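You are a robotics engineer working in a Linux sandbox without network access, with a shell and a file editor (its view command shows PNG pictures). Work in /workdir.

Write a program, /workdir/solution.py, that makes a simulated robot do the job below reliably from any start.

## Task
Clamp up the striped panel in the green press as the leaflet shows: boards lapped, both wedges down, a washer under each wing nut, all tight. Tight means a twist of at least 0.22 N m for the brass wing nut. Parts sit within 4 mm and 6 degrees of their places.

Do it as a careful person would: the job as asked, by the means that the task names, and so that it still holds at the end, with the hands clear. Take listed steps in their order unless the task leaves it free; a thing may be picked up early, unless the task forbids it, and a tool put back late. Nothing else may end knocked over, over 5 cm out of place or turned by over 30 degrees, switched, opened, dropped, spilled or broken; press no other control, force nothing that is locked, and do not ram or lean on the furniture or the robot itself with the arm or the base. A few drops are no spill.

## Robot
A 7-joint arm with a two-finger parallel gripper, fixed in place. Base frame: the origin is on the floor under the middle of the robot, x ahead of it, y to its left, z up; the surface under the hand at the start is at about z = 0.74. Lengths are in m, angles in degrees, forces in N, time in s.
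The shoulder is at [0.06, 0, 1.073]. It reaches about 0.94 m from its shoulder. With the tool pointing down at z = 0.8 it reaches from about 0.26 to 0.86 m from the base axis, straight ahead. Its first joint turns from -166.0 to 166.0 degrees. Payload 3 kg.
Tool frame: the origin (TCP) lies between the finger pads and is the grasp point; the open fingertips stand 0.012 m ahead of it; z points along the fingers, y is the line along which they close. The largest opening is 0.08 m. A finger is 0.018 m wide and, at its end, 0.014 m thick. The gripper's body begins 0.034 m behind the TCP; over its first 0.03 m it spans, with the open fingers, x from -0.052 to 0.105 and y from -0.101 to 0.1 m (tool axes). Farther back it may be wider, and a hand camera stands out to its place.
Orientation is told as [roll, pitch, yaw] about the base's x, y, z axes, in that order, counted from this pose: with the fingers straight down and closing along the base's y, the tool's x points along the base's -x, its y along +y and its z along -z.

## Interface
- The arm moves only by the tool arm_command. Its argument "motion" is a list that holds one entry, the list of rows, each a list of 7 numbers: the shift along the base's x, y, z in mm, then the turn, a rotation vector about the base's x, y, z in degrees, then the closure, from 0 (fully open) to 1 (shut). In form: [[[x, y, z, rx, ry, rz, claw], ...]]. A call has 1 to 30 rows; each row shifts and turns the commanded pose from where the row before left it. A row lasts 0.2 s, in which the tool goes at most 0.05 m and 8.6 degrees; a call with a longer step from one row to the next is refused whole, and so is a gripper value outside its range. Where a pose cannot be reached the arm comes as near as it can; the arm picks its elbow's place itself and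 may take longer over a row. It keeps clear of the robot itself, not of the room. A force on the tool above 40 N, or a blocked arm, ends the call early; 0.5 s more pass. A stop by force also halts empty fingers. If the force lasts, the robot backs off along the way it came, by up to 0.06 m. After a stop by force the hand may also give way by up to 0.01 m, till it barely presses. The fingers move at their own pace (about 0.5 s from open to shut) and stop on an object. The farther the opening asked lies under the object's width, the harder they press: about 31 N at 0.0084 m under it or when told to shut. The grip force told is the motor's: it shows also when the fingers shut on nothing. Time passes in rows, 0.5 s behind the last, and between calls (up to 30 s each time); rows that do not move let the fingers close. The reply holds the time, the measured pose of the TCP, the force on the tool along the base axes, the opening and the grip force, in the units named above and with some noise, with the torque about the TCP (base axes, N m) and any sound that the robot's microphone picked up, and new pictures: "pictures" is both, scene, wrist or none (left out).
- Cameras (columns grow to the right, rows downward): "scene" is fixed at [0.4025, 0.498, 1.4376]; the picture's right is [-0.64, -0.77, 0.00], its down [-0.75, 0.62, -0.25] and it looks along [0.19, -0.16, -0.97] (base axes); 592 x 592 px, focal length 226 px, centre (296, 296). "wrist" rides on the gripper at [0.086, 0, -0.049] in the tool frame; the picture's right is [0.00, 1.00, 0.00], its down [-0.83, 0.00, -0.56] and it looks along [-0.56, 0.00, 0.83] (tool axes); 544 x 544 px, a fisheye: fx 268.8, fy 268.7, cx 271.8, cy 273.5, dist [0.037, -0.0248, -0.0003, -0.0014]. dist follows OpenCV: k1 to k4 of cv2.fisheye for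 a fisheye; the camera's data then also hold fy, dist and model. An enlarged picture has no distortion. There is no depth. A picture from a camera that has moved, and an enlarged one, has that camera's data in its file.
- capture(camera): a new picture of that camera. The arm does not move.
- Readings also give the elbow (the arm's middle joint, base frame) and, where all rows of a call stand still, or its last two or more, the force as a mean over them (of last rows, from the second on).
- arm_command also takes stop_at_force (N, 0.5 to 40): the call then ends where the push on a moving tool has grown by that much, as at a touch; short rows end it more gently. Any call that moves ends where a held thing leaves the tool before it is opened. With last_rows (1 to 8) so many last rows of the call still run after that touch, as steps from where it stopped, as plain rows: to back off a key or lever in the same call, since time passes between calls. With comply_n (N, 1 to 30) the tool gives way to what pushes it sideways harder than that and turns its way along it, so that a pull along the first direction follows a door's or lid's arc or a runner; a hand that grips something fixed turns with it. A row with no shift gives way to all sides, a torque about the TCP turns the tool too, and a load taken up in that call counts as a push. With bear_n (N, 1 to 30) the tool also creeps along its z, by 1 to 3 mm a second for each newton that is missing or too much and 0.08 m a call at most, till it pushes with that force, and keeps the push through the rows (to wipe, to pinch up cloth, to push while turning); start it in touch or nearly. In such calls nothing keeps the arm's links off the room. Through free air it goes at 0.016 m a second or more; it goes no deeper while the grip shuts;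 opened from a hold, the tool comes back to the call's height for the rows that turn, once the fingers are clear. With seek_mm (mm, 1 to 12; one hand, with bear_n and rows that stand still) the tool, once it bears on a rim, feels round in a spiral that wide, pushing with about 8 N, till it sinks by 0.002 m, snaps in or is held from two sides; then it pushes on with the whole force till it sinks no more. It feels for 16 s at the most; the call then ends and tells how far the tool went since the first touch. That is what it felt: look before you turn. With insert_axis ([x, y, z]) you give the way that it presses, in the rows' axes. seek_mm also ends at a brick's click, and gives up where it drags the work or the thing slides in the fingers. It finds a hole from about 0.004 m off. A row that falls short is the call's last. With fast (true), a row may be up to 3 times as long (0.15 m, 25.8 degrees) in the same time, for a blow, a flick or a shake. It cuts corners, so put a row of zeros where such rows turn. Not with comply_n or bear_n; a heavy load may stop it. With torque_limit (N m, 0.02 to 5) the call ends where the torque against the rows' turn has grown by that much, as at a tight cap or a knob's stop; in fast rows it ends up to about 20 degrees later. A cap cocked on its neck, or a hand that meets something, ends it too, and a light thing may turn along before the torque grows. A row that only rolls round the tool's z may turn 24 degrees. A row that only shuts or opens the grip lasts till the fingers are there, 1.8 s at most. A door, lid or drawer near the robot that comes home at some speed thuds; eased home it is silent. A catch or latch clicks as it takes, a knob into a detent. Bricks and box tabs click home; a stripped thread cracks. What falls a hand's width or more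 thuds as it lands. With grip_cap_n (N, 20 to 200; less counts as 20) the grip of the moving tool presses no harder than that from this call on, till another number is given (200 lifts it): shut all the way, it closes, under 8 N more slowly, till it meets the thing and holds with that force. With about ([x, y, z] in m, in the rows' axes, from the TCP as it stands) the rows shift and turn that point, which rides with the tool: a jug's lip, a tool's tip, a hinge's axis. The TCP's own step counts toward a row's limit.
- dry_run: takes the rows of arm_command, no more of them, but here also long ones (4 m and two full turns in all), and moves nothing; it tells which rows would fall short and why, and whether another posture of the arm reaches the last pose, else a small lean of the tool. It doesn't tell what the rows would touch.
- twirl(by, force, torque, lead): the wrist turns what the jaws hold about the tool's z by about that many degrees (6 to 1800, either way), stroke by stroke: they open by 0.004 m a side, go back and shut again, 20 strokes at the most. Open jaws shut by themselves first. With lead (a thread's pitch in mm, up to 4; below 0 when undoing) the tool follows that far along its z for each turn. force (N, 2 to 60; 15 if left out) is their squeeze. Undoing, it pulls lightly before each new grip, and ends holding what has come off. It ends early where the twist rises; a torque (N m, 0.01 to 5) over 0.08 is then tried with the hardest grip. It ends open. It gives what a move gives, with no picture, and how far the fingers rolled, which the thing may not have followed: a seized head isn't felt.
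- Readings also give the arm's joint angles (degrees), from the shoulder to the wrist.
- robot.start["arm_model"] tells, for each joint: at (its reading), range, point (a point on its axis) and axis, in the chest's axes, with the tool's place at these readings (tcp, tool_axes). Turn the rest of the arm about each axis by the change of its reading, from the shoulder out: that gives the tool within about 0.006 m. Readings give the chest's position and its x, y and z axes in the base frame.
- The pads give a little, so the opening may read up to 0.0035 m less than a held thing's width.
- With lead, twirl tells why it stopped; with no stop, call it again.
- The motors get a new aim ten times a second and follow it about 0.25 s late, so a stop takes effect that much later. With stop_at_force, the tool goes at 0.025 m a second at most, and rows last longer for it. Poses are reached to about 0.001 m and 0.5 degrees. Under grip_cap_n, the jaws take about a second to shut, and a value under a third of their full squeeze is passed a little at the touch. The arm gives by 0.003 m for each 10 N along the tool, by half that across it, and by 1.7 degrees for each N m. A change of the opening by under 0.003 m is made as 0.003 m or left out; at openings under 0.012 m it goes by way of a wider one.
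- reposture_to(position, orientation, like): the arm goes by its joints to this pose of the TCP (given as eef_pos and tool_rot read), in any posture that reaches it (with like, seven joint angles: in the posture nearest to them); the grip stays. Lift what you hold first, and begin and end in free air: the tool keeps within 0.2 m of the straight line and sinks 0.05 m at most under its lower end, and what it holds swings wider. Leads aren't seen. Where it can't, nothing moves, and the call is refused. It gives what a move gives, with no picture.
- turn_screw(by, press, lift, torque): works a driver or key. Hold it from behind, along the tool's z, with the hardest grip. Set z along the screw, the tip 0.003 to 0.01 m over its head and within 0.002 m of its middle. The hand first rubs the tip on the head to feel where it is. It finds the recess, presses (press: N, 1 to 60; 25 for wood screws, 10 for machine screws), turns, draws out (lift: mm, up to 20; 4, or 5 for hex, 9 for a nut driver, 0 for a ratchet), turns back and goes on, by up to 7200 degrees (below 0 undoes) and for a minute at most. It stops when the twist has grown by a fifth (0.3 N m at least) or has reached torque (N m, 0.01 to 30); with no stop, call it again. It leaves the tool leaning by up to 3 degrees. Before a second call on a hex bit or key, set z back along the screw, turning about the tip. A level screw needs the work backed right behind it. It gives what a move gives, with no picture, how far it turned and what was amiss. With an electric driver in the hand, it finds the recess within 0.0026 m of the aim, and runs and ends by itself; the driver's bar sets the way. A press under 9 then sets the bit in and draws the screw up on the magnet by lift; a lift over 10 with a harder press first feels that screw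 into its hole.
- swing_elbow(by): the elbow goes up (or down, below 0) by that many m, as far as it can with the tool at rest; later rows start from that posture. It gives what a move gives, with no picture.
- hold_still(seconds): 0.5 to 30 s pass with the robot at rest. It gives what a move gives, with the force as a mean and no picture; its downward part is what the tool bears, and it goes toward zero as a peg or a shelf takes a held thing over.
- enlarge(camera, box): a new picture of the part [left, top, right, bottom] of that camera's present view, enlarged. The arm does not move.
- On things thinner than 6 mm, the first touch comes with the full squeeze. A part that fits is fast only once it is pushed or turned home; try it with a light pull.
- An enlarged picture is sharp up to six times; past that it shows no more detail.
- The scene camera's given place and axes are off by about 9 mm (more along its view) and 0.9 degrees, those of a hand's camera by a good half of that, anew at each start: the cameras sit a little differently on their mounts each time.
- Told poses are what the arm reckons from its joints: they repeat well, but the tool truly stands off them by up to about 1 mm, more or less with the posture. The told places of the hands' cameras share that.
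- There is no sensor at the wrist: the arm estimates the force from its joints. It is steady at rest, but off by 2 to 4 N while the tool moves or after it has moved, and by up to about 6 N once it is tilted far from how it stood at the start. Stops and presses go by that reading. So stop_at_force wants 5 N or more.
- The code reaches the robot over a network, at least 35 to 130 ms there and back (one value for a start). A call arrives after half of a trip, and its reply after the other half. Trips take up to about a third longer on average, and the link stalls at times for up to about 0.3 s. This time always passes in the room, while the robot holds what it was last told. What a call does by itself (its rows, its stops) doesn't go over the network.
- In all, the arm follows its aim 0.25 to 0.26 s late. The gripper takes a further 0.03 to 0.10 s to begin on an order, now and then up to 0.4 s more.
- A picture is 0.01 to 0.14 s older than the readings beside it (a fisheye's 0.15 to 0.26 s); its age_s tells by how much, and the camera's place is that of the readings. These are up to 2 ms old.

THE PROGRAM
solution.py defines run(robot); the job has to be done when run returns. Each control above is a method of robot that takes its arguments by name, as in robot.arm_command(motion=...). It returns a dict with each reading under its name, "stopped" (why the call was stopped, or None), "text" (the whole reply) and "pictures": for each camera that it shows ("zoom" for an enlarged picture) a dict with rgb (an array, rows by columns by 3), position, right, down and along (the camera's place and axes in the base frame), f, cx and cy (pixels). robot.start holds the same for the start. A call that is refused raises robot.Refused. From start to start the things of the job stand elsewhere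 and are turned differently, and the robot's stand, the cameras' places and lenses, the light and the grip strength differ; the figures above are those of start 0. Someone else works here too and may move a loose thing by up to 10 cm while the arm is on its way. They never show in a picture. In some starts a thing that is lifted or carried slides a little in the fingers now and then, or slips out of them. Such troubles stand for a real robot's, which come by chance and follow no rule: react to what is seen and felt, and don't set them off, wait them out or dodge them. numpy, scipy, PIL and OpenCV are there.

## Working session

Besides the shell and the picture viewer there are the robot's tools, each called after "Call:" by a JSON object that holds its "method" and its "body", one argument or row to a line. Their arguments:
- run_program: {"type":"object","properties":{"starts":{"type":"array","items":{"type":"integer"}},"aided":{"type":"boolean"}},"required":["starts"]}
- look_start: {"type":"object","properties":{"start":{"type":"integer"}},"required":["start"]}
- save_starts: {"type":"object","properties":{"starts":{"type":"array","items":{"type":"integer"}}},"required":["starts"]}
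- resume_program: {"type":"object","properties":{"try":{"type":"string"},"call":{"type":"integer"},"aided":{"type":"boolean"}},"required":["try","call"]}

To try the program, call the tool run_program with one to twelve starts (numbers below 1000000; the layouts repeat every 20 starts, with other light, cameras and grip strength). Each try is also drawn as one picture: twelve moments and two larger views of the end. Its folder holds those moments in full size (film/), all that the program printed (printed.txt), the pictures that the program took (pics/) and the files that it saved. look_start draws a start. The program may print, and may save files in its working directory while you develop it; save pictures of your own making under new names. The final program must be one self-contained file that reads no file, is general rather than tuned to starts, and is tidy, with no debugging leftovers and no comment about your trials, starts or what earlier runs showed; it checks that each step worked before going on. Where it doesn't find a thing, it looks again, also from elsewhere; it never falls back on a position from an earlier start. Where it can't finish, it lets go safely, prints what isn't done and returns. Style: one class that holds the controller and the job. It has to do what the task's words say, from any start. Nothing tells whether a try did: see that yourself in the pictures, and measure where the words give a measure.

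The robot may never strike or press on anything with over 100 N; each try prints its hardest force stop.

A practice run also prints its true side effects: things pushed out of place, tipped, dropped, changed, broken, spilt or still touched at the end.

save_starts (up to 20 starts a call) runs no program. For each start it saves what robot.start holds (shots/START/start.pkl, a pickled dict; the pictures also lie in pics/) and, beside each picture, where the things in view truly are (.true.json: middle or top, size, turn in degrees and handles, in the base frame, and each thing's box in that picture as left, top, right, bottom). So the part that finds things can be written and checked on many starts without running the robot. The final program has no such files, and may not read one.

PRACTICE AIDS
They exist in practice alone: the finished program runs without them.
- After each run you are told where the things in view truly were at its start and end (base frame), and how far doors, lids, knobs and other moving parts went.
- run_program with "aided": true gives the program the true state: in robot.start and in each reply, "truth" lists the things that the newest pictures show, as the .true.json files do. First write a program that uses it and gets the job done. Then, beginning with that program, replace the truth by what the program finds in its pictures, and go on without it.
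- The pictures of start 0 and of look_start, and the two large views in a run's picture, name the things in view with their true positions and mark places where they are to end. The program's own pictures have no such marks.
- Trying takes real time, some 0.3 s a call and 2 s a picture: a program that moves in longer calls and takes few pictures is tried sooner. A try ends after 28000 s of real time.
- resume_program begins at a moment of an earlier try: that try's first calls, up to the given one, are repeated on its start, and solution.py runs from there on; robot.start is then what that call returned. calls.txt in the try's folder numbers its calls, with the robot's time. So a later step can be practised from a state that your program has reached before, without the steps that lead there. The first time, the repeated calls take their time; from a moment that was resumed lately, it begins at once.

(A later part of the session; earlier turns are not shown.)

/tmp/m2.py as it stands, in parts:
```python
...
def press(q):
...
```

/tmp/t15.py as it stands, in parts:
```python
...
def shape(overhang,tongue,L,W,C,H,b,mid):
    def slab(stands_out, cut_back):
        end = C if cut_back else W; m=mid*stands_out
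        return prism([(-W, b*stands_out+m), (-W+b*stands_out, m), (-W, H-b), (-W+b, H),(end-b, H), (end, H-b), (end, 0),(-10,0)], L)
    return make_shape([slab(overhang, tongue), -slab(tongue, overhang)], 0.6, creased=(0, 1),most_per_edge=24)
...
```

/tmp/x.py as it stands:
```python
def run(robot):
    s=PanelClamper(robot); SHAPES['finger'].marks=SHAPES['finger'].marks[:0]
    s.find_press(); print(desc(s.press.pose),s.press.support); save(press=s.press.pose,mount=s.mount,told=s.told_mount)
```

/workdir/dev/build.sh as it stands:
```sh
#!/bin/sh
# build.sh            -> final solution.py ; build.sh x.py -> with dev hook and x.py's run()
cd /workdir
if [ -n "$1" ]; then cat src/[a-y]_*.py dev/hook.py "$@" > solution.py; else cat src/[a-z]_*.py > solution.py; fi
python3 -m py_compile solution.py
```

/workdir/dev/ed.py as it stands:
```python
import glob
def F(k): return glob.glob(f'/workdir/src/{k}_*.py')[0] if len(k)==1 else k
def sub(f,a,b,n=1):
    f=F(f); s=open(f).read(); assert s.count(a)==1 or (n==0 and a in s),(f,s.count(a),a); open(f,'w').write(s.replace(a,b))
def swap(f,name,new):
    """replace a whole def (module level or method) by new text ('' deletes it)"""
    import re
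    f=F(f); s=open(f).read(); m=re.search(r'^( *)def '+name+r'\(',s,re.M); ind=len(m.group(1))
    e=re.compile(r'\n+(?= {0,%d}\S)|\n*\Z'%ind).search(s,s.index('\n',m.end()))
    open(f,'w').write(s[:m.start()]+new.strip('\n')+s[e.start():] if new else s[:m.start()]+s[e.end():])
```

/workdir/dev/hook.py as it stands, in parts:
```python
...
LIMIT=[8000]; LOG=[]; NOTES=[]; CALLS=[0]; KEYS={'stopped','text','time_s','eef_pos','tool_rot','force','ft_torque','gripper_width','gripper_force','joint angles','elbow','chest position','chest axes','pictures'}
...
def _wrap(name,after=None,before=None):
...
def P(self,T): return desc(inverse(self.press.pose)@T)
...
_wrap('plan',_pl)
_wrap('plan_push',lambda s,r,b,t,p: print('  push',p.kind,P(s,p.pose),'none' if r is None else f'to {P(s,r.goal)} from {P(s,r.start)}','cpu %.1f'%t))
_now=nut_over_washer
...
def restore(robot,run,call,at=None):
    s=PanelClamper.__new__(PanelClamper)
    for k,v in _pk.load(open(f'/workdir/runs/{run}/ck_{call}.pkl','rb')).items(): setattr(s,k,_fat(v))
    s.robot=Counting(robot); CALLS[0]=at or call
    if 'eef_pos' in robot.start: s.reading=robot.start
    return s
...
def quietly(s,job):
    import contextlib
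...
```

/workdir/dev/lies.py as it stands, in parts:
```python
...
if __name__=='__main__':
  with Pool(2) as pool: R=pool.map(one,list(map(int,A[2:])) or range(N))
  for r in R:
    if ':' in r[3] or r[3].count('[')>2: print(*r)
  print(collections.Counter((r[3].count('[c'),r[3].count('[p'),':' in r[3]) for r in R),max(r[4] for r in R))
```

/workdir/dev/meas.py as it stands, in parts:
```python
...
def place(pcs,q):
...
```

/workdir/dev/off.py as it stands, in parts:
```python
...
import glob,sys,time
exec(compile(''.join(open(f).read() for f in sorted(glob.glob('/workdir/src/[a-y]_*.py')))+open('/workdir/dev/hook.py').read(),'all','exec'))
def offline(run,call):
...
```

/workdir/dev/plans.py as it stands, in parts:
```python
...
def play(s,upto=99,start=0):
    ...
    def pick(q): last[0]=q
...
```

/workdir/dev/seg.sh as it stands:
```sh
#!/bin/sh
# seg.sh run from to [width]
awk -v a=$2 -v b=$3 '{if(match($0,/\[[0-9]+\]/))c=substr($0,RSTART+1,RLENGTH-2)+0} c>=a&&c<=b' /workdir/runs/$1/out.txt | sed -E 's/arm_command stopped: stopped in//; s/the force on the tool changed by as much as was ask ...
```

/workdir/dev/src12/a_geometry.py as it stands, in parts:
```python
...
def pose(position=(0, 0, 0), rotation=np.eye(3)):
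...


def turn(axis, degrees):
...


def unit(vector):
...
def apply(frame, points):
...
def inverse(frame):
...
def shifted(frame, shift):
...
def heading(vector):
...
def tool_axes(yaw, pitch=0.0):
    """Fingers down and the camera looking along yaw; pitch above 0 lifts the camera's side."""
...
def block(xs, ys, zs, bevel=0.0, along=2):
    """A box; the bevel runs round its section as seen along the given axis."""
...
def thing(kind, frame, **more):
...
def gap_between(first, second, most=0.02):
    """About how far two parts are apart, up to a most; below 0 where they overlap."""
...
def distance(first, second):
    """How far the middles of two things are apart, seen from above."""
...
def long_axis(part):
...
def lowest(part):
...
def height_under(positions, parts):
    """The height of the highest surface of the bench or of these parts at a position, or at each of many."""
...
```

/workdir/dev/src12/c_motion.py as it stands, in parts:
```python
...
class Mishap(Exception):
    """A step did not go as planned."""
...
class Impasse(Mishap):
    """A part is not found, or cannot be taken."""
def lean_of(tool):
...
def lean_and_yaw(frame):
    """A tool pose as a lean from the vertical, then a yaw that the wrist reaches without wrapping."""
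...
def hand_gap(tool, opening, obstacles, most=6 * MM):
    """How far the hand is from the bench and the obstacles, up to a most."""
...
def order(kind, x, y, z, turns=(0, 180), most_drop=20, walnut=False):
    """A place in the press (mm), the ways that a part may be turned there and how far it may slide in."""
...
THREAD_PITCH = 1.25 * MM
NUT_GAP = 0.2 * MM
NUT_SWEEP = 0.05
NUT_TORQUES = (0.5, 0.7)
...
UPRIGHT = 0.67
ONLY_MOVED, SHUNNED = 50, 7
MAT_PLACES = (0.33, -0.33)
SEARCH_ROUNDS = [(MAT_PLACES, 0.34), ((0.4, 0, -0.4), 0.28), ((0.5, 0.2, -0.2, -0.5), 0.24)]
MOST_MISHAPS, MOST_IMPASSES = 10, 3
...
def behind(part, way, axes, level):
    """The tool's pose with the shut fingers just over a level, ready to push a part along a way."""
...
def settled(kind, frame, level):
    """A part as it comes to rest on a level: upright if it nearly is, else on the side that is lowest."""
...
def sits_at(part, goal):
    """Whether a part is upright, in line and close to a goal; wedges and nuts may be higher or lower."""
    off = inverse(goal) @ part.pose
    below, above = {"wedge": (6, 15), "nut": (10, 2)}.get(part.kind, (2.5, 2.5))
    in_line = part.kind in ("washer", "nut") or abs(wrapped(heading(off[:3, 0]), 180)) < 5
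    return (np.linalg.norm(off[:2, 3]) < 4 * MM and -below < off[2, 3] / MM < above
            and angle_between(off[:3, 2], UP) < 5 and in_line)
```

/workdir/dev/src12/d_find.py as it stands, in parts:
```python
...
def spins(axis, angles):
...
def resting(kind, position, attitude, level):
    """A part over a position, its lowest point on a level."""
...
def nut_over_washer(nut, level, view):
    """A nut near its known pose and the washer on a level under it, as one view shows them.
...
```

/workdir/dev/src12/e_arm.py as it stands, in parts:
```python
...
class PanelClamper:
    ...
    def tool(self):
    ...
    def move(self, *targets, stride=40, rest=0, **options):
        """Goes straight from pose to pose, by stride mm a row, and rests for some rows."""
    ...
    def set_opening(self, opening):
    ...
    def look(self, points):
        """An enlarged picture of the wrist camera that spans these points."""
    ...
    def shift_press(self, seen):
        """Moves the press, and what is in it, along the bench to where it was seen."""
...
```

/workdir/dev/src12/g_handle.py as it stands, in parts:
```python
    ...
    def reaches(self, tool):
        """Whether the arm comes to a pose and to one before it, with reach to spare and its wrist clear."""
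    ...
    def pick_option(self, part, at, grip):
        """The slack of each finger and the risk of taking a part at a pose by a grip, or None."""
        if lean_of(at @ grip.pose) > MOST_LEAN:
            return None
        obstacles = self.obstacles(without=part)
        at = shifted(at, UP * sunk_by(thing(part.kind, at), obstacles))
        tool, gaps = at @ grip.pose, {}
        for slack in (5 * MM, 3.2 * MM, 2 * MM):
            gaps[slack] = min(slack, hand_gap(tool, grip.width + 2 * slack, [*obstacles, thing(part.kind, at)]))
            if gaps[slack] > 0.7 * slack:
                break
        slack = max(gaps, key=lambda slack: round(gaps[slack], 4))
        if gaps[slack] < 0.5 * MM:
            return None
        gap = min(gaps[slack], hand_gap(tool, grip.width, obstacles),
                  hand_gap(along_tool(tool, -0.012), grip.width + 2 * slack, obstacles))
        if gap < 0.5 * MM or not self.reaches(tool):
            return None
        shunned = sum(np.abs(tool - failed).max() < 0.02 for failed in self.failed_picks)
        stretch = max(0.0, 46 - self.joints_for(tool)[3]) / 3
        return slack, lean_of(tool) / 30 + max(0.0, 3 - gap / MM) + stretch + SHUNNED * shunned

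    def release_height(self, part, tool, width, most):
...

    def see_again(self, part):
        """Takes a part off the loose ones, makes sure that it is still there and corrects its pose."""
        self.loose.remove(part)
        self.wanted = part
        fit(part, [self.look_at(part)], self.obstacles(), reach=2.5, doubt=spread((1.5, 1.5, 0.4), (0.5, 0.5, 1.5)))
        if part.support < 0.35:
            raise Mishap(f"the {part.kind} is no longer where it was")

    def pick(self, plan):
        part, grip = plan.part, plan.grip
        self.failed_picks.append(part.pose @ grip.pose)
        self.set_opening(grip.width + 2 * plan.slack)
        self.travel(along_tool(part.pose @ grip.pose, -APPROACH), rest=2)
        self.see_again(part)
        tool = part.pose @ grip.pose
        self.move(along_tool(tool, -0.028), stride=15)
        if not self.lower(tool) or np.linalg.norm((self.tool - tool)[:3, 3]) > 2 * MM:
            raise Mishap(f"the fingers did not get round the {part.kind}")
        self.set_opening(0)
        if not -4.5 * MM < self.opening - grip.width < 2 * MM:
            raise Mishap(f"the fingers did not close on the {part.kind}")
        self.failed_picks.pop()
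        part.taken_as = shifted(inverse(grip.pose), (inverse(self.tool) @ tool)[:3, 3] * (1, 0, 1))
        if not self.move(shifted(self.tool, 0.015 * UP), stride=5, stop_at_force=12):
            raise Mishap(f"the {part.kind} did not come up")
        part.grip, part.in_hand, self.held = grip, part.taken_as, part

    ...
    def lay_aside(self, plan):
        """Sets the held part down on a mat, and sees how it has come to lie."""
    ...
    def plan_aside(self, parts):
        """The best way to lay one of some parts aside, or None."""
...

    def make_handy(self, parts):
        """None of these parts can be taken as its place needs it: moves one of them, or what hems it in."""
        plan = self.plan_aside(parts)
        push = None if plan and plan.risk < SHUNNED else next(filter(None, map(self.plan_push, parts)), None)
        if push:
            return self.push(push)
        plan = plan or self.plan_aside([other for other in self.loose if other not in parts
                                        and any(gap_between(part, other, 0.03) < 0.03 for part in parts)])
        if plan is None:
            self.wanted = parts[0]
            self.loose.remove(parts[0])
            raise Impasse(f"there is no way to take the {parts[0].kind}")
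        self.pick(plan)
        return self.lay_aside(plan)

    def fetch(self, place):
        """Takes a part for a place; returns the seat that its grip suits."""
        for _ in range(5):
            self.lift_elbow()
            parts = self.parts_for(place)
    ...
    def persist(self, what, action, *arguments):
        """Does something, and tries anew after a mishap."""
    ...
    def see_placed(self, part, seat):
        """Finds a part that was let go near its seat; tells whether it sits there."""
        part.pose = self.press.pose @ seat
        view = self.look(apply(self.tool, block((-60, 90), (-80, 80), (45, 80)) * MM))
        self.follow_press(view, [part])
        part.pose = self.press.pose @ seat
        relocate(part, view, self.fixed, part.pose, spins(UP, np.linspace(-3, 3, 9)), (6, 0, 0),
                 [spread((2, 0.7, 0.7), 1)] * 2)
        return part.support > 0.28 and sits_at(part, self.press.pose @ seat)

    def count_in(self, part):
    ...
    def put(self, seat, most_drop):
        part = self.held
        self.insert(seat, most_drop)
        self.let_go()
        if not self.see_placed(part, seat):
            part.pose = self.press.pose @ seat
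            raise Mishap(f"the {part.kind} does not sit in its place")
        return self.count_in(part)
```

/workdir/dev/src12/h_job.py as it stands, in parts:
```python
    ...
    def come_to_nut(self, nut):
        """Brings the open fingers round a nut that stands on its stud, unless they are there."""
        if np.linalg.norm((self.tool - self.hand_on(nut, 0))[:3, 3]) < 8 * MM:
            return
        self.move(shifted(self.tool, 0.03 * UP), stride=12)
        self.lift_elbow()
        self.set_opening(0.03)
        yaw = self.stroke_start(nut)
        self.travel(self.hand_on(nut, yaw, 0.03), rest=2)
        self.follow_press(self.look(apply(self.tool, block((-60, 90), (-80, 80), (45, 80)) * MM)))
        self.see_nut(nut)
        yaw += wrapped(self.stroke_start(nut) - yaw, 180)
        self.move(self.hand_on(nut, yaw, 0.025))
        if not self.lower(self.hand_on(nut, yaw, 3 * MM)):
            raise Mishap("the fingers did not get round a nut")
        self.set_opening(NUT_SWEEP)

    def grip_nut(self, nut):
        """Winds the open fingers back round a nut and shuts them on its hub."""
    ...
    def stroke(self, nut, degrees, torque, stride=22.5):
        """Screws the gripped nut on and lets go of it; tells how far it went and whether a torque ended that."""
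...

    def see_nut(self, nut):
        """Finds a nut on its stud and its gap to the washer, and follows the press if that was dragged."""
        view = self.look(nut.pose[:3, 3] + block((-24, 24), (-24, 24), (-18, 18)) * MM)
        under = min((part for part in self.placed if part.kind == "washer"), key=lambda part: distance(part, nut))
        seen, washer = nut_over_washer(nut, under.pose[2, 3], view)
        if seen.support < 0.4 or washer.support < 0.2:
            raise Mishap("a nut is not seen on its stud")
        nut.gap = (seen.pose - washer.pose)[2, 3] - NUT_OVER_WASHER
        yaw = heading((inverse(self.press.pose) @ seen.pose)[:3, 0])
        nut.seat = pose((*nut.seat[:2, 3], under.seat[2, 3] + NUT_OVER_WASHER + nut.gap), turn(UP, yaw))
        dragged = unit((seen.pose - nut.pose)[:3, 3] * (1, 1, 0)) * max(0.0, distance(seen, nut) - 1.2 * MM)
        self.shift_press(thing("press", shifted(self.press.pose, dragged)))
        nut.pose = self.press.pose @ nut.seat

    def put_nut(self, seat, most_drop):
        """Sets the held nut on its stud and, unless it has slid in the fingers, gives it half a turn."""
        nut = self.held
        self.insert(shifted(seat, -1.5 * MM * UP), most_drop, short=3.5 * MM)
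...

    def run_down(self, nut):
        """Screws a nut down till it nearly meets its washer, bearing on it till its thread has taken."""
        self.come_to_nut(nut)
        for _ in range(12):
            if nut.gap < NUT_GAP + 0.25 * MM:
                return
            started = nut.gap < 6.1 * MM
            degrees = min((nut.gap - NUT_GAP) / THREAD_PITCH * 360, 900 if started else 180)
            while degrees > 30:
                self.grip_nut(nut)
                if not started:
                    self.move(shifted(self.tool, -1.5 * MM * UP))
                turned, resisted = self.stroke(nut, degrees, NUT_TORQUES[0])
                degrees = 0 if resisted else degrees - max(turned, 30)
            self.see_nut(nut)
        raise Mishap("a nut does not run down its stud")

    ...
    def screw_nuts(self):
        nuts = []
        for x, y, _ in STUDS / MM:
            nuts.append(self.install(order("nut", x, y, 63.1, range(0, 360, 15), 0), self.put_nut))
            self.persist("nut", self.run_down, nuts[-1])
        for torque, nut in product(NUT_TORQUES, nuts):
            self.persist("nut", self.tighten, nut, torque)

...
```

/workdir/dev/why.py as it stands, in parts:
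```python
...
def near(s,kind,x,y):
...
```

```bash
cd /workdir; cat > /tmp/e.py <<'E'
exec(open('/workdir/dev/ed.py').read())
swap('g','plan_push','''
    def pushes(self, part, lengths, graze):
        """The pushes that the shut fingers have room for, in which the part grazes other things by at most so much.

        A part that stands on its head is pushed at its top, to tip it over.
        """
        obstacles, middle = self.obstacles(without=part), part.pose[:3, 3]
        top = apply(part.pose, part.shape.points)[:, 2].max()
        levels = [level for level in (BENCH_Z, MAT_Z, lowest(part)) if level < top - 3.5 * MM]
        leans = spins(unit(np.cross(middle, UP)), (0, 15, 35) if np.hypot(*middle[:2]) > 0.6 else (0, -20))
        if gap_between(part, self.press, 0.05) < 0.05:
            leans += spins(self.press.pose[:3, 1] * np.sign(apply(inverse(self.press.pose), middle)[0]), (28, 45))
        angles = [*heading(long_axis(part)) + np.arange(0, 360, 90 if part.shape.radius > 0.05 else 45),
                  *self.facing + np.arange(0, 360, 90)]
        if part.kind in ("nut", "wedge") and part.pose[2, 2] < -0.9:
            levels, lengths, angles = [top - 0.01], [0.7 * (top - lowest(part))], heading(part.pose[:3, 1]) + HALF_TURNS
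        for length, angle in product(lengths, angles):
            way = turn(UP, angle)[:, 0]
            moved = [thing(part.kind, shifted(part.pose, way * length * share)) for share in (0.3, 0.6, 1)]
            goal = settled(part.kind, moved[-1].pose, height_under(middle + way * length, self.mats + self.fixed))
            if (apply(inverse(self.bench), goal.pose[:3, 3])[1] < BENCH_FRONT + 0.02 + 0.2 * length
                    or any(gap_between(*pair) < -graze for pair in product([*moved, goal], obstacles))):
                continue
            for left, lean, level, twist in product((0, 4 * MM, -4 * MM), leans, levels, (90, -90, 0, 180)):
                start = shifted(behind(part, way, lean @ tool_axes(angle + twist), level), left * np.cross(UP, way))
                path = [shifted(start, way * step) for step in np.linspace(0, length + 4 * MM, 4)]
                if all(hand_gap(tool, 0, obstacles) > MM and self.reaches(tool) for tool in path):
                    yield SimpleNamespace(part=part, start=start, end=path[-1], goal=goal.pose)
                    break

    def plan_push(self, parts):
        """The shortest push that brings one of some parts to where it can be taken, or None."""
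        return next((push for part in parts for push in self.pushes(part, PUSH_LENGTHS, 1.5 * MM)
                     if any(self.pick_option(part, push.goal, grip) for grip in GRIPS[part.kind])), None)

    def plan_sweep(self, parts):
        """The push that takes one of some parts farthest from the press, though it scrapes along things, or None."""
        def gain(push):
            return distance(thing(push.part.kind, push.goal), self.press) - distance(push.part, self.press)

        return max((push for part in parts if gap_between(part, self.press, 0.06) < 0.06
                    for push in self.pushes(part, PUSH_LENGTHS, 7 * MM) if gain(push) > 0), key=gain, default=None)
''')
swap('g','make_handy','''
    def make_handy(self, parts):
        """None of these parts can be taken as its place needs it: moves one of them, or what hems it in."""
        plan = self.plan_aside(parts)
        push = None if plan and plan.risk < SHUNNED else self.plan_push(parts)
        if not (plan or push):
            plan = self.plan_aside([other for other in self.loose if other not in parts
                                    and any(gap_between(part, other, 0.03) < 0.03 for part in parts)])
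            push = None if plan else self.plan_sweep(parts)
        if push:
            self.push(push)
        elif plan:
            self.pick(plan)
            self.lay_aside(plan)
        else:
            self.wanted = parts[0]
            self.loose.remove(parts[0])
            raise Impasse(f"there is no way to take the {parts[0].kind}")
''')
sub('g','''heading(part.pose[:3, 1]) + HALF_TURNS''','''heading(part.pose[:3, 1]) + (0, 180)''')
sub('g','''            levels, lengths, angles = [top - 0.01], [0.7 * (top - lowest(part))], heading(part.pose[:3, 1]) + (0, 180)
''','''            levels, lengths = [top - 0.01], [0.7 * (top - lowest(part))]
            angles = heading(part.pose[:3, 1]) + np.array([0, 180])
''')
sub('c','ONLY_MOVED, SHUNNED = 50, 7\n','ONLY_MOVED, SHUNNED = 50, 7\nPUSH_LENGTHS = (0.02, 0.035, 0.05, 0.07, 0.1)\n')
sub('g','''        self.set_opening(0)
        if not -4.5''','''        self.set_opening(grip.width - 3 * MM)
        self.set_opening(0)
        if not -4.5''')
sub('g','''        """The slack of each finger and the risk of taking a part at a pose by a grip, or None."""
''','''        """The slack of each finger and the risk of taking a part at a pose by a grip, or None.

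        Fingers that do not close along a washer's bar may catch it and turn the mat.
        """
''')
sub('g','''        return slack, lean_of(tool) / 30 + max(0.0, 3 - gap / MM) + stretch + SHUNNED * shunned
''','''        askew = any(bar.kind == "washer bar" and distance(bar, thing(part.kind, at)) < 0.012
                    and abs(bar.pose[:3, 0] @ tool[:3, 1]) < 0.9 for bar in obstacles)
        return slack, lean_of(tool) / 30 + max(0.0, 3 - gap / MM) + stretch + 4 * askew + SHUNNED * shunned
''')
sub('/workdir/dev/hook.py','''_wrap('plan_push',lambda s,r,b,t,p: print('  push',p.kind,P(s,p.pose),''','''for _n in('push','sweep'): _wrap('plan_'+_n,lambda s,r,b,t,p,n=_n: print('  '+n,p[0].kind,P(s,(r.part if r else p[0]).pose),''')
E
python3 /tmp/e.py; cat dev/off.py; cat > /tmp/t1.py <<'E'
import sys; sys.argv=sys.argv[:1]
exec(open('/workdir/dev/plans.py').read())
s=offline('043_start156',1042); t=time.time(); print(play(s,20,19),time.time()-t)
s=offline('043_start141',1022); p=near(s,'nut',454,-162); p.pose=resting('nut',apply(s.press.pose,(.367,-.13,0)),s.press.pose[:3,:3]@turn(UP,-163)@turn((1,0,0),180),MAT_Z).pose; s.plan_push([p])
E
python3 /tmp/t1.py; XMAX=205 python3 - <<'E'
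import sys; sys.argv=['x','nut','1']
src=open('/workdir/dev/lies.py').read().replace("list(map(int,A[2:])) or range(N)","[5,6,14,29,45,47,49,52,53,57,61,65,82,85,97,99]").replace("if ':' in r[3] or r[3].count('[')>2","if 1")
exec(src)
E
```

```text
# offline: exec this, then s=offline(run,call)
import glob,sys,time
exec(compile(''.join(open(f).read() for f in sorted(glob.glob('/workdir/src/[a-y]_*.py')))+open('/workdir/dev/hook.py').read(),'all','exec'))
def offline(run,call):
    s=restore(SimpleNamespace(start={}),run,call)
    for b in s.furniture:
        if b.kind=='washer bar': b.pose[:3,:3]=min(s.mats,key=lambda m:distance(m,b)).pose[:3,:3]
    return s
n[push [  -0. -100.]][c6 r1.2 l15 t0 d0] 13.760284185409546
  push nut [ 367.   -130.      3.84] [-180.    0. -163.] to [ 362.58 -115.51    3.81] [-180.    -0.1 -163. ] from [ 375.19 -156.72   13.37] [180.    0.1  17. ] cpu 0.1
5 (-5, 5) [196.36   3.98  -1.07] [125.   -5.   19.4] n[push [43. 90.]][c23 r3.0 l33 t30 d5] 26.529119993
6 (15, -25) [-175.44  -34.05   -9.68] [95.  15.  -4.5] n[push [  -8. -100.]][push [35. -1.]][c58 r0.0 l0 t120 d0][c20 r3.2 l57 t26 d1] 19.785618428
14 (-20, -20) [-176.24   52.71   -8.6 ] [ -20.   -20.  -129.1] n[push [-10.  99.]] 8.622422257
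29 (-5, -15) [182.78   5.    -5.78] [105.   -5.   46.5] n[push [ -0. 100.]][push [100.   0.]][c22 r2.9 l51 t30 d0] 25.667850645
45 (15, -25) [183.79  68.54  -9.48] [  95.    15.  -176.3] n[push [ 0. 50.]][push [-35.  -0.]][c61 r1.7 l24 t120 d0][c22 r2.9 l51 t32 d1] 33.429414395
47 (35, -5) [-193.91   -9.05   -7.6 ] [ -5.   35.  -11.9] n[push [-84. -55.]] 14.656012864999994
49 (-10, -30) [-186.7   -28.1   -10.27] [  90.   -10.  -123.9] n[push [-83.  56.]][c22 r2.2 l33 t30 d5] 21.390214182999998
52 (-5, -30) [185.86   5.08 -10.28] [  90.    -5.  -161.9] n[push [45. 89.]][push [18. -9.]][c57 r0.0 l0 t120 d0][c20 r2.3 l36 t28 d4] 37.21781128399999
53 (-10, -30) [192.36 -43.92  -9.57] [ 90.  -10.   37.7] n[push [ 99. -13.]][c21 r2.9 l51 t30 d0] 20.463092816
57 (-5, -30) [-181.07   88.72   -9.96] [ 90.   -5.  141.8] n[push [-62. -79.]][c58 r0.0 l0 t120 d0][c26 r2.5 l39 t44 d2] 37.582870717000006
61 (-5, -30) [-194.74   44.49   -9.91] [ 90.   -5.  156.2] n[push [-36.  93.]][c58 r0.0 l0 t120 d0][c26 r2.5 l39 t44 d2] 27.972384905999988
65 (5, -30) [-183.31  -32.55  -10.12] [ 90.   5. -21.] n[push [-41.  91.]][c23 r3.3 l51 t32 d1] 18.797857252
82 (15, -10) [198.47 -73.4   -6.51] [110.   15.  147.1] n[push [ 84. -54.]][c22 r2.9 l51 t30 d0] 22.945964355
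85 (5, -30) [181.24  -9.65  -9.85] [ 90.    5.  -43.1] n[push [   3. -100.]][push [-33. -37.]][c60 r2.1 l12 t120 d1][c22 r2.9 l51 t32 d1] 39.624915715000014
97 (5, -30) [-179.45    5.06   -9.94] [90.   5.  64.8] n[push [  0. 100.]][push [14. 32.]]:THERE IS NO WA 69.82883179000001
99 (5, -10) [185.43   3.09  -4.32] [ 110.     5.  -138.6] n[push [  6. 100.]][push [ 13. -15.]][c64 r2.6 l42 t120 d0][c25 r1.5 l21 t42 d0] 21.229644990999986
Counter({(1, 1, False): 5, (2, 2, False): 5, (0, 1, False): 2, (2, 1, False): 2, (1, 2, False): 1, (0, 2, True): 1}) 69.82883179000001
```

```bash
cd /workdir; cat > /tmp/e.py <<'E'
exec(open('/workdir/dev/ed.py').read())
sub('g','''    def pushes(self, part, lengths, graze):
        """The pushes that the shut fingers have room for, in which the part grazes other things by at most so much.

        A part that stands on its head is pushed at its top, to tip it over.
        """
        obstacles, middle = self.obstacles(without=part), part.pose[:3, 3]
''','''    def pushes(self, part, swerves):
        """The pushes that the shut fingers have room for, and the part too if it swerves by so much (mm).

        A part that stands on its head is pushed at its top, to tip it over.
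        """
        def has_room(frame, left):
            places = [thing(part.kind, shifted(frame, left * swerve * MM)) for swerve in swerves]
            return any(all(gap_between(place, other) > -1.5 * MM for other in obstacles) for place in places)

        obstacles, middle, lengths = self.obstacles(without=part), part.pose[:3, 3], (0.02, 0.035, 0.05, 0.07, 0.1)
''')
sub('g','''            way = turn(UP, angle)[:, 0]
            moved = [thing(part.kind, shifted(part.pose, way * length * share)) for share in (0.3, 0.6, 1)]
            goal = settled(part.kind, moved[-1].pose, height_under(middle + way * length, self.mats + self.fixed))
            if (apply(inverse(self.bench), goal.pose[:3, 3])[1] < BENCH_FRONT + 0.02 + 0.2 * length
                    or any(gap_between(*pair) < -graze for pair in product([*moved, goal], obstacles))):
                continue
            for left, lean, level, twist in product((0, 4 * MM, -4 * MM), leans, levels, (90, -90, 0, 180)):
                start = shifted(behind(part, way, lean @ tool_axes(angle + twist), level), left * np.cross(UP, way))
''','''            way, left, _ = turn(UP, angle).T
            moved = [shifted(part.pose, way * length * share) for share in (0.3, 0.6, 1)]
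            goal = settled(part.kind, moved[-1], height_under(middle + way * length, self.mats + self.fixed)).pose
            if (apply(inverse(self.bench), goal[:3, 3])[1] < BENCH_FRONT + 0.02 + 0.2 * length
                    or not all(has_room(frame, left) for frame in [*moved, goal])):
                continue
            for side, lean, level, twist in product((0, 4 * MM, -4 * MM), leans, levels, (90, -90, 0, 180)):
                start = shifted(behind(part, way, lean @ tool_axes(angle + twist), level), side * left)
''')
sub('g','end=path[-1], goal=goal.pose)','end=path[-1], goal=goal)')
sub('g','self.pushes(part, PUSH_LENGTHS, 1.5 * MM)','self.pushes(part, [0])')
sub('g','self.pushes(part, PUSH_LENGTHS, 7 * MM)','self.pushes(part, range(-9, 10, 3))')
sub('c','PUSH_LENGTHS = (0.02, 0.035, 0.05, 0.07, 0.1)\n','')
# nuts count as loose till their thread has taken
swap('g','install','''
    def install(self, place, put, secure=None):
        """Fetches a part and puts it in its place, unless a try that seemed to fail has left it there."""
        def attempt():
            part = next((part for part, seat in product(self.loose, place.seats)
                         if part.kind == place.kind and sits_at(part, self.press.pose @ seat)), None)
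            if part:
                self.take_on(part)
            else:
                part = put(self.fetch(place), place.most_drop)
            if secure:
                secure(part)
            return self.count_in(part)

        return self.persist(place.kind, attempt)
''')
sub('g','''    def see_again(self, part):
        """Takes a part off the loose ones, makes sure that it is still there and corrects its pose."""
        self.loose.remove(part)
        self.wanted = part
''','''    def take_on(self, part):
        """Takes a part off the loose ones, so that it is sought anew after a mishap."""
        self.loose.remove(part)
        self.wanted = part

    def see_again(self, part):
        """Makes sure that a loose part is still there, and corrects its pose."""
        self.take_on(part)
''')
sub('g','''            self.wanted = parts[0]
            self.loose.remove(parts[0])
''','''            self.take_on(parts[0])
''')
sub('g','''does not sit in its place")
        return self.count_in(part)''','''does not sit in its place")
        return part''')
sub('h','''        part.pose = self.press.pose @ seat
        return self.count_in(part)''','''        part.pose = self.press.pose @ seat
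        return part''')
swap('h','see_nut','''
    def see_nut(self, nut):
        """Finds a nut on its stud and its gap to the washer, and follows the press if that was dragged."""
        view = self.look(nut.pose[:3, 3] + block((-24, 24), (-24, 24), (-18, 18)) * MM)
        under = min((part for part in self.placed if part.kind == "washer"), key=lambda part: distance(part, nut))
        seen, washer = nut_over_washer(nut, under.pose[2, 3], view)
        if seen.support < 0.28 or washer.support < 0.2 or seen.support + washer.support < 0.72:
            raise Mishap("a nut is not seen on its stud")
        nut.gap = (seen.pose - washer.pose)[2, 3] - NUT_OVER_WASHER
        stud = np.copysign(STUDS[0, :2], under.seat[:2, 3])
        yaw = heading((inverse(self.press.pose) @ seen.pose)[:3, 0])
        nut.seat = pose((*stud, under.seat[2, 3] + NUT_OVER_WASHER + nut.gap), turn(UP, yaw))
        off = (seen.pose - self.press.pose @ nut.seat)[:3, 3] * (1, 1, 0)
        dragged = unit(off) * max(0.0, np.linalg.norm(off) - 1.2 * MM)
        self.shift_press(thing("press", shifted(self.press.pose, dragged)))
        nut.pose = self.press.pose @ nut.seat
''')
sub('h','''        self.see_nut(nut)
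        return self.count_in(nut)''','''        self.see_nut(nut)
        return nut''')
swap('h','run_down','''
    def start_nut(self, nut):
        """Bears on a nut and turns it till its thread has taken, unless it rides up on the stud."""
        self.come_to_nut(nut)
        for strokes in count():
            if nut.gap < NUT_STARTED:
                return
            if strokes == 8 or (strokes and nut.gap > NUT_COCKED):
                raise Mishap("a nut's thread does not take")
            self.grip_nut(nut)
            self.move(shifted(self.tool, -1.5 * MM * UP))
            self.stroke(nut, 180, NUT_TORQUES[0])
            self.see_nut(nut)

    def run_down(self, nut):
        """Screws a nut down till it nearly meets its washer."""
        self.start_nut(nut)
        for _ in range(8):
            if nut.gap < NUT_GAP + 0.25 * MM:
                return
            degrees = min((nut.gap - NUT_GAP) / THREAD_PITCH * 360, 900)
            while degrees > 30:
                self.grip_nut(nut)
                turned, resisted = self.stroke(nut, degrees, NUT_TORQUES[0])
                degrees = 0 if resisted else degrees - max(turned, 30)
            self.see_nut(nut)
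        raise Mishap("a nut does not run down its stud")
''')
sub('h','''range(0, 360, 15), 0), self.put_nut))''','''range(0, 360, 15), 0), self.put_nut, self.start_nut))''')
sub('c','NUT_GAP = 0.2 * MM\n','NUT_COCKED, NUT_STARTED, NUT_GAP = 8 * MM, 6.1 * MM, 0.2 * MM\n')
sub('c','"nut": (10, 2)','"nut": (10, 1.2)')
E
python3 /tmp/e.py; grep -n "\.seat" src/*.py | cut -c1-150; awk 'length>120{print FILENAME": "FNR}' src/*.py; python3 /tmp/t1.py; XMAX=205 python3 - <<'E'
import sys; sys.argv=['x','nut','1']
src=open('/workdir/dev/lies.py').read().replace("list(map(int,A[2:])) or range(N)","[5,6,14,29,45,47,49,52,53,57,61,65,82,85,97,99]").replace("if ':' in r[3] or r[3].count('[')>2","if 1")
exec(src)
E
```

```text
src/e_arm.py:207:            part.pose = self.press.pose @ part.seat
src/g_handle.py:91:        goals = [self.press.pose @ seat for seat in place.seats]
src/g_handle.py:395:            part = next((part for part, seat in product(self.loose, place.seats)
src/g_handle.py:467:        part.seat, self.wanted = inverse(self.press.pose) @ part.pose, None
src/h_job.py:12:        free = boards[-1].seat[0, 3] / MM + 38
src/h_job.py:20:            board.seat = pose((x * MM, *board.seat[1:3, 3]))
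src/h_job.py:22:        closed = self.see_placed(boards[-1], boards[-1].seat)
src/h_job.py:32:                x = self.placed[-1].seat[0, 3] / MM + BOARD_PITCH
src/h_job.py:34:            x = max(board.seat[0, 3] / MM + 40 * abs(board.seat[1, 0]), x + BOARD_GAP / 2) + BOARD_PITCH
src/h_job.py:46:        x, y, z = wedge.seat[:3, 3] / MM
src/h_job.py:55:        wedge.seat[2, 3] = (26.5 + max(proud, 0)) * MM
src/h_job.py:56:        wedge.pose = self.press.pose @ wedge.seat
src/h_job.py:121:        nut.seat = inverse(self.press.pose) @ nut.pose
src/h_job.py:132:        stud = np.copysign(STUDS[0, :2], under.seat[:2, 3])
src/h_job.py:134:        nut.seat = pose((*stud, under.seat[2, 3] + NUT_OVER_WASHER + nut.gap), turn(UP, yaw))
src/h_job.py:135:        off = (seen.pose - self.press.pose @ nut.seat)[:3, 3] * (1, 1, 0)
src/h_job.py:138:        nut.pose = self.press.pose @ nut.seat
src/h_job.py:144:        nut.pose, nut.seat = self.press.pose @ seat, seat
n[push [  -0. -100.]][c6 r1.2 l15 t0 d0] 10.897108793258667
  push nut [ 367.   -130.      3.84] [-180.    0. -163.] to [ 362.58 -115.51    3.81] [-180.    -0.1 -163. ] from [ 375.19 -156.72   13.37] [180.    0.1  17. ] cpu 0.1
5 (-5, 5) [196.36   3.98  -1.07] [125.   -5.   19.4] n[push [ 17. -47.]][c22 r2.2 l33 t30 d5] 18.883916663
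6 (15, -25) [-175.44  -34.05   -9.68] [95.  15.  -4.5] n[push [  -0. -100.]][push [20. -0.]][c66 r2.9 l15 t120 d0][c25 r2.6 l42 t42 d0] 10.760149251000001
14 (-20, -20) [-176.24   52.71   -8.6 ] [ -20.   -20.  -129.1] n[push [-10.  99.]] 6.303316276
29 (-5, -15) [182.78   5.    -5.78] [105.   -5.   46.5] n:THERE IS NO WA 5.149674831
45 (15, -25) [183.79  68.54  -9.48] [  95.    15.  -176.3] n[push [ 0. 50.]][push [-35.  -0.]][c61 r1.7 l24 t120 d0][c22 r2.9 l51 t32 d1] 29.497128593
47 (35, -5) [-193.91   -9.05   -7.6 ] [ -5.   35.  -11.9] n[push [-10. -49.]]r1.7 9.537591045
49 (-10, -30) [-186.7   -28.1   -10.27] [  90.   -10.  -123.9] n[push [ 19. -98.]][push [  5. -35.]][c69 r2.8 l15 t120 d2][c26 r2.7 l15 t44 d6] 23.550239553999997
52 (-5, -30) [185.86   5.08 -10.28] [  90.    -5.  -161.9] n[push [  0. 100.]][push [-10.  34.]][c62 r2.5 l0 t120 d0][c20 r2.3 l36 t28 d4] 21.016088905000004
53 (-10, -30) [192.36 -43.92  -9.57] [ 90.  -10.   37.7] n[push [-13. -99.]][push [-20.   3.]][c63 r2.6 l9 t120 d2][c26 r2.7 l15 t44 d6] 14.404872671
57 (-5, -30) [-181.07   88.72   -9.96] [ 90.   -5.  141.8] n[push [-12. -16.]][push [-2. 20.]][push [ 0. 35.]][push [-15.  13.]]:THERE IS NO WA 67.200814064
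61 (-5, -30) [-194.74   44.49   -9.91] [ 90.   -5.  156.2] n[push [  0. 100.]][push [18. -9.]][c59 r1.1 l6 t120 d0][c26 r2.5 l39 t44 d2] 24.436005234000007
65 (5, -30) [-183.31  -32.55  -10.12] [ 90.   5. -21.] n[push [  -0. -100.]][push [ 33. -12.]][c23 r2.9 l51 t32 d1] 16.440616436
82 (15, -10) [198.47 -73.4   -6.51] [110.   15.  147.1] n[push [-54. -84.]][push [-19.  -5.]][c64 r2.5 l39 t120 d0][c23 r1.9 l27 t36 d5] 27.493625623000014
85 (5, -30) [181.24  -9.65  -9.85] [ 90.    5.  -43.1] n[push [   3. -100.]][push [-33. -37.]][c60 r2.1 l12 t120 d1][c22 r2.9 l51 t32 d1] 38.806526158
97 (5, -30) [-179.45    5.06   -9.94] [90.   5.  64.8] n[push [  0. 100.]][push [14. 32.]]:THERE IS NO WA 54.55880445399998
99 (5, -10) [185.43   3.09  -4.32] [ 110.     5.  -138.6] n[push [  6. 100.]][push [ 13. -15.]][c64 r2.6 l42 t120 d0][c25 r1.5 l21 t42 d0] 18.415561564
Counter({(2, 2, False): 9, (0, 1, False): 2, (1, 1, False): 1, (0, 0, True): 1, (0, 4, True): 1, (1, 2, False): 1, (0, 2, True): 1}) 67.200814064
```

```bash
cd /workdir; cat > /tmp/e.py <<'E'
exec(open('/workdir/dev/ed.py').read())
swap('g','plan_sweep','''
    def plan_sweep(self, parts):
        """The push that takes one of some parts farthest out from beside the press and the leaflet, or None."""
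        def gain(push):
            rear = apply(self.bench, (0, 0.04, 0))
            return np.linalg.norm(push.goal[:3, 3] - rear) - np.linalg.norm(push.part.pose[:3, 3] - rear)

        return max((push for part in parts if gap_between(part, self.press, 0.06) < 0.06
                    for push in self.pushes(part, range(-9, 10, 3)) if gain(push) > 0), key=gain, default=None)
''')
sub('h','nut.pose, nut.seat = self.press.pose @ seat, seat','nut.pose = self.press.pose @ seat')
E
python3 /tmp/e.py
cat > /tmp/r145.py <<'E'
def run(robot):
    s=restore(robot,'043_start145',771,805); s.claw=1-NUT_SWEEP/FULL_OPENING
    nut=min((p for p in s.loose if p.kind=='nut'),key=lambda p:np.linalg.norm(apply(inverse(s.press.pose),p.pose[:3,3])[:2]*1e3-(451,-69)))
    place=order("nut",132,56,63.1,range(0,360,15),0); first=[1]
    def fetch(pl):
        del s.fetch; s.take_on(nut); return place.seats[0]
    def put(seat,d):
        if not first: return s.put_nut(seat,d)
        first.pop(); nut.pose=pose((s.press.pose@seat)[:3,3]-UP*.0006,turn(UP,lean_and_yaw(s.tool)[1]+NUT_FLATS)); s.see_nut(nut); return nut
    s.fetch=fetch
    def job():
        n=s.install(place,put,s.start_nut); s.persist('nut',s.run_down,n)
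    LIMIT[0]=1800; quietly(s,job)
E
sh dev/build.sh /tmp/r145.py; (python3 dev/cross.py 40 3 > /tmp/cross.txt 2>&1 &)
```

```text
(no output)
```

Call:
{"method": "resume_program", "body": {
  "try": "043_start145",
  "call": 805
}}

```text
start 145: the program ran to its end; ended at 1367 s after 109 calls; force stops 0; side effects: bp nut2 is still touched; picture: runs/047_start145/film.png
truly, at the start (base frame, m): walnut edge board middle [0.56, 0.465, 0.755], turned -87.0 degrees; pale lapped board middle [0.55, 0.657, 0.755], turned -87.0 degrees; walnut lapped board middle [0.301, 0.561, 0.75], turned 3.0 degrees; pale lapped board middle [0.557, 0.529, 0.755], turned -87.0 degrees; walnut lapped board middle [0.553, 0.593, 0.755], turned -87.0 degrees; pale edge board middle [0.419, 0.564, 0.755], turned -9.0 degrees; beech wedge middle [0.446, 0.433, 0.774], turned -27.0 degrees; beech wedge middle [0.347, 0.436, 0.774], turned -154.0 degrees; oak caul middle [0.456, -0.003, 0.756], turned 1.0 degrees; thick washer middle [0.478, -0.208, 0.758], turned -89.0 degrees; oak caul middle [0.456, -0.051, 0.756], turned 1.0 degrees; thick washer middle [0.517, -0.208, 0.758], turned -89.0 degrees; oak caul middle [0.457, -0.099, 0.756], turned 1.0 degrees; thick washer middle [0.557, -0.208, 0.758], turned -89.0 degrees; oak caul middle [0.457, -0.147, 0.756], turned 1.0 degrees; thick washer middle [0.596, -0.207, 0.758], turned -89.0 degrees
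truly, at the end (base frame, m): walnut edge board middle [0.485, 0.301, 0.783], turned -92.0 degrees; pale lapped board middle [0.482, 0.211, 0.783], turned -92.0 degrees; walnut lapped board middle [0.482, 0.181, 0.783], turned -92.0 degrees; pale lapped board middle [0.485, 0.271, 0.783], turned -92.0 degrees; walnut lapped board middle [0.484, 0.241, 0.783], turned -92.0 degrees; pale edge board middle [0.48, 0.151, 0.783], turned -92.0 degrees; beech wedge middle [0.457, 0.121, 0.786], turned -92.0 degrees; beech wedge middle [0.502, 0.12, 0.786], turned 88.0 degrees; oak caul middle [0.426, 0.218, 0.798], turned -92.0 degrees; thick washer middle [0.542, 0.348, 0.808], turned -151.0 degrees; oak caul middle [0.426, 0.219, 0.768], turned 88.0 degrees; thick washer middle [0.533, 0.084, 0.808], turned 134.0 degrees; oak caul middle [0.538, 0.215, 0.768], turned 88.0 degrees; thick washer middle [0.422, 0.087, 0.808], turned -90.0 degrees; oak caul middle [0.539, 0.216, 0.798], turned 88.0 degrees; thick washer middle [0.431, 0.352, 0.808], turned -163.0 degrees
failed tries 1 | RuntimeError: watchdog | == call 914 t=1367 cpu=15 real=1803 end
```

```bash
cd /workdir; sh dev/seg.sh 047_start145 800 920 190 | grep -v "press moved" | head -50; cat /tmp/cross.txt; pgrep -fa cross.py | head -3
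```

```text
 [806] nut gap -0.50 yaw off 7 sup 0.43 0.25 off [-19.12 1.06] tool off [-1.3 0.6]
A try with the nut failed: a nut is not seen on its stud.
[817] nut0 nut [133.57 58.91 64.89] [-0.6 12.8 78. ] sup 0.60 
 plan nut [133.57 58.91 64.89] [-0.6 12.8 78. ] grip [0. 0. 10.5] [180. 0. 157.5] slack 5.0 drop 0.0 risk 0.4 cost 0.4 to [132. 56. 63.1] [0. 0. -105.]
 [822] again [-0.49 -0.27 0.18] rot 0.4 sup 0.76
 [834] in hand [-1.22 -0.1 0.27] [-0.04 -0.34 -0.02] sup [0.71 0.73 0.72 0.72 0.72 0.73] open 16.8 
 [842] row 5: touch [0.5358, 0.0833, 0.8361] [0.5, 0.6, -0.8] [-0.08, 0.07, 0.17] 0.0168
 [850] in hand [-1.21 -0.14 0.27] [-0.02 -0.6 -0.07] sup [0.7 0.7 0.7 0.69 0.7 0.7 ] open 16.8 
 [858] row 5: touch [0.5355, 0.0829, 0.8361] [0.6, 0.6, -0.7] [-0.01, -0.11, 0.06] 0.0168
 [866] in hand [-0.77 -0.12 -0.09] [0.03 -1.13 -0.09] sup [0.69 0.71 0.71 0.71 0.71 0.73] open 16.8 SLID
 [874] row 5: touch [0.5368, 0.0828, 0.8368] [-0.1, -0.3, -0.4] [0.03, -0.09, 0.12] 0.0168
 [882] in hand [-0.76 -0.14 -0.14] [0.04 -1.82 -0.14] sup [0.7 0.7 0.7 0.69 0.7 0.7 ] open 16.8 
 [890] row 5: touch [0.5345, 0.0831, 0.8324] [1.0, 1.1, 0.6] [-0.27, -0.02, 0.04] 0.0168
 [890] insert [132.42 55.25 72.53] [179.9 -1.7 52.5] [1. 1.1 0.6] Tz 0.04 open 16.8
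 [893] nut gap 6.27 yaw off -0 sup 0.76 0.84 off [-0.6 0.66] tool off [-1.05 0.83]
 [898] nut gap 6.25 yaw off 0 sup 0.73 0.86 off [-0.44 0.67] tool off [0.87 0.01]
 [908] nut gap 6.53 yaw off -2 sup 0.78 0.67 off [2.41 -0.41] tool off [2.65 -0.04]
Traceback (most recent call last):
 File "solution.py", line 2403, in quietly
 try: job()
 ~~~^^
 File "solution.py", line 2418, in job
 n=s.install(place,put,s.start_nut); s.persist('nut',s.run_down,n)
 File "solution.py", line 1987, in install
 return self.persist(place.kind, attempt)
 ~~~~~~~~~~~~^^^^^^^^^^^^^^^^^^^^^
 File "solution.py", line 2318, in f
 r=old(self,*a,**k)
 File "solution.py", line 1968, in persist
 return action(*arguments)
 File "solution.py", line 1984, in attempt
 secure(part)
 ~~~~~~^^^^^^
 File "solution.py", line 2223, in start_nut
10 15 ['d:THERE']
16 15 ['l:THERE']
```

```bash
cd /workdir && ls && ls dev dev/src* | head -120 && cat dev/build.sh && wc -l src/* 2>/dev/null
```

```text
__pycache__
dev
pics
runs
shots
solution.py
src
start0
dev:
after.sh
air.py
aside.py
build.sh
cal.pkl
cal.py
cmp.py
collect.py
cross.py
data.py
dr.sh
drops.py
ed.py
ends.py
fails.sh
full.py
hook.py
ident.py
lib.py
lies.py
mats.py
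meas.py
mk.py
mont.py
notch.py
nuts.py
nutslip.py
off.py
pic.py
placed.py
plans.py
pushwhy.py
ready.py
seg.sh
show.py
slide.py
smoke.py
src10
src11
src12
src4
src5
src6
src7
src8
src9
tell.py
torq.py
wash.py
why.py
xlib.py

dev/src10:
a_geometry.py
b_vision.py
c_motion.py
d_find.py
e_arm.py
f_stock.py
g_handle.py
h_job.py
z_run.py

dev/src11:
a_geometry.py
b_vision.py
c_motion.py
d_find.py
e_arm.py
f_stock.py
g_handle.py
h_job.py
z_run.py

dev/src12:
a_geometry.py
b_vision.py
c_motion.py
d_find.py
e_arm.py
f_stock.py
g_handle.py
h_job.py
z_run.py

dev/src4:
a_geometry.py
b_vision.py
c_motion.py
d_find.py
e_arm.py
f_stock.py
g_handle.py

dev/src5:
a_geometry.py
b_vision.py
c_motion.py
d_find.py
e_arm.py
f_stock.py
g_handle.py
h_job.py
z_run.py

dev/src6:
a_geometry.py
b_vision.py
c_motion.py
d_find.py
e_arm.py
f_stock.py
g_handle.py
h_job.py
z_run.py

dev/src7:
a_geometry.py
b_vision.py
#!/bin/sh
# build.sh            -> final solution.py ; build.sh x.py -> with dev hook and x.py's run()
cd /workdir
if [ -n "$1" ]; then cat src/[a-y]_*.py dev/hook.py "$@" > solution.py; else cat src/[a-z]_*.py > solution.py; fi
python3 -m py_compile solution.py
   334 src/a_geometry.py
   246 src/b_vision.py
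   224 src/c_motion.py
   355 src/d_find.py
   230 src/e_arm.py
   192 src/f_stock.py
   479 src/g_handle.py
   233 src/h_job.py
     4 src/z_run.py
  2297 total
```

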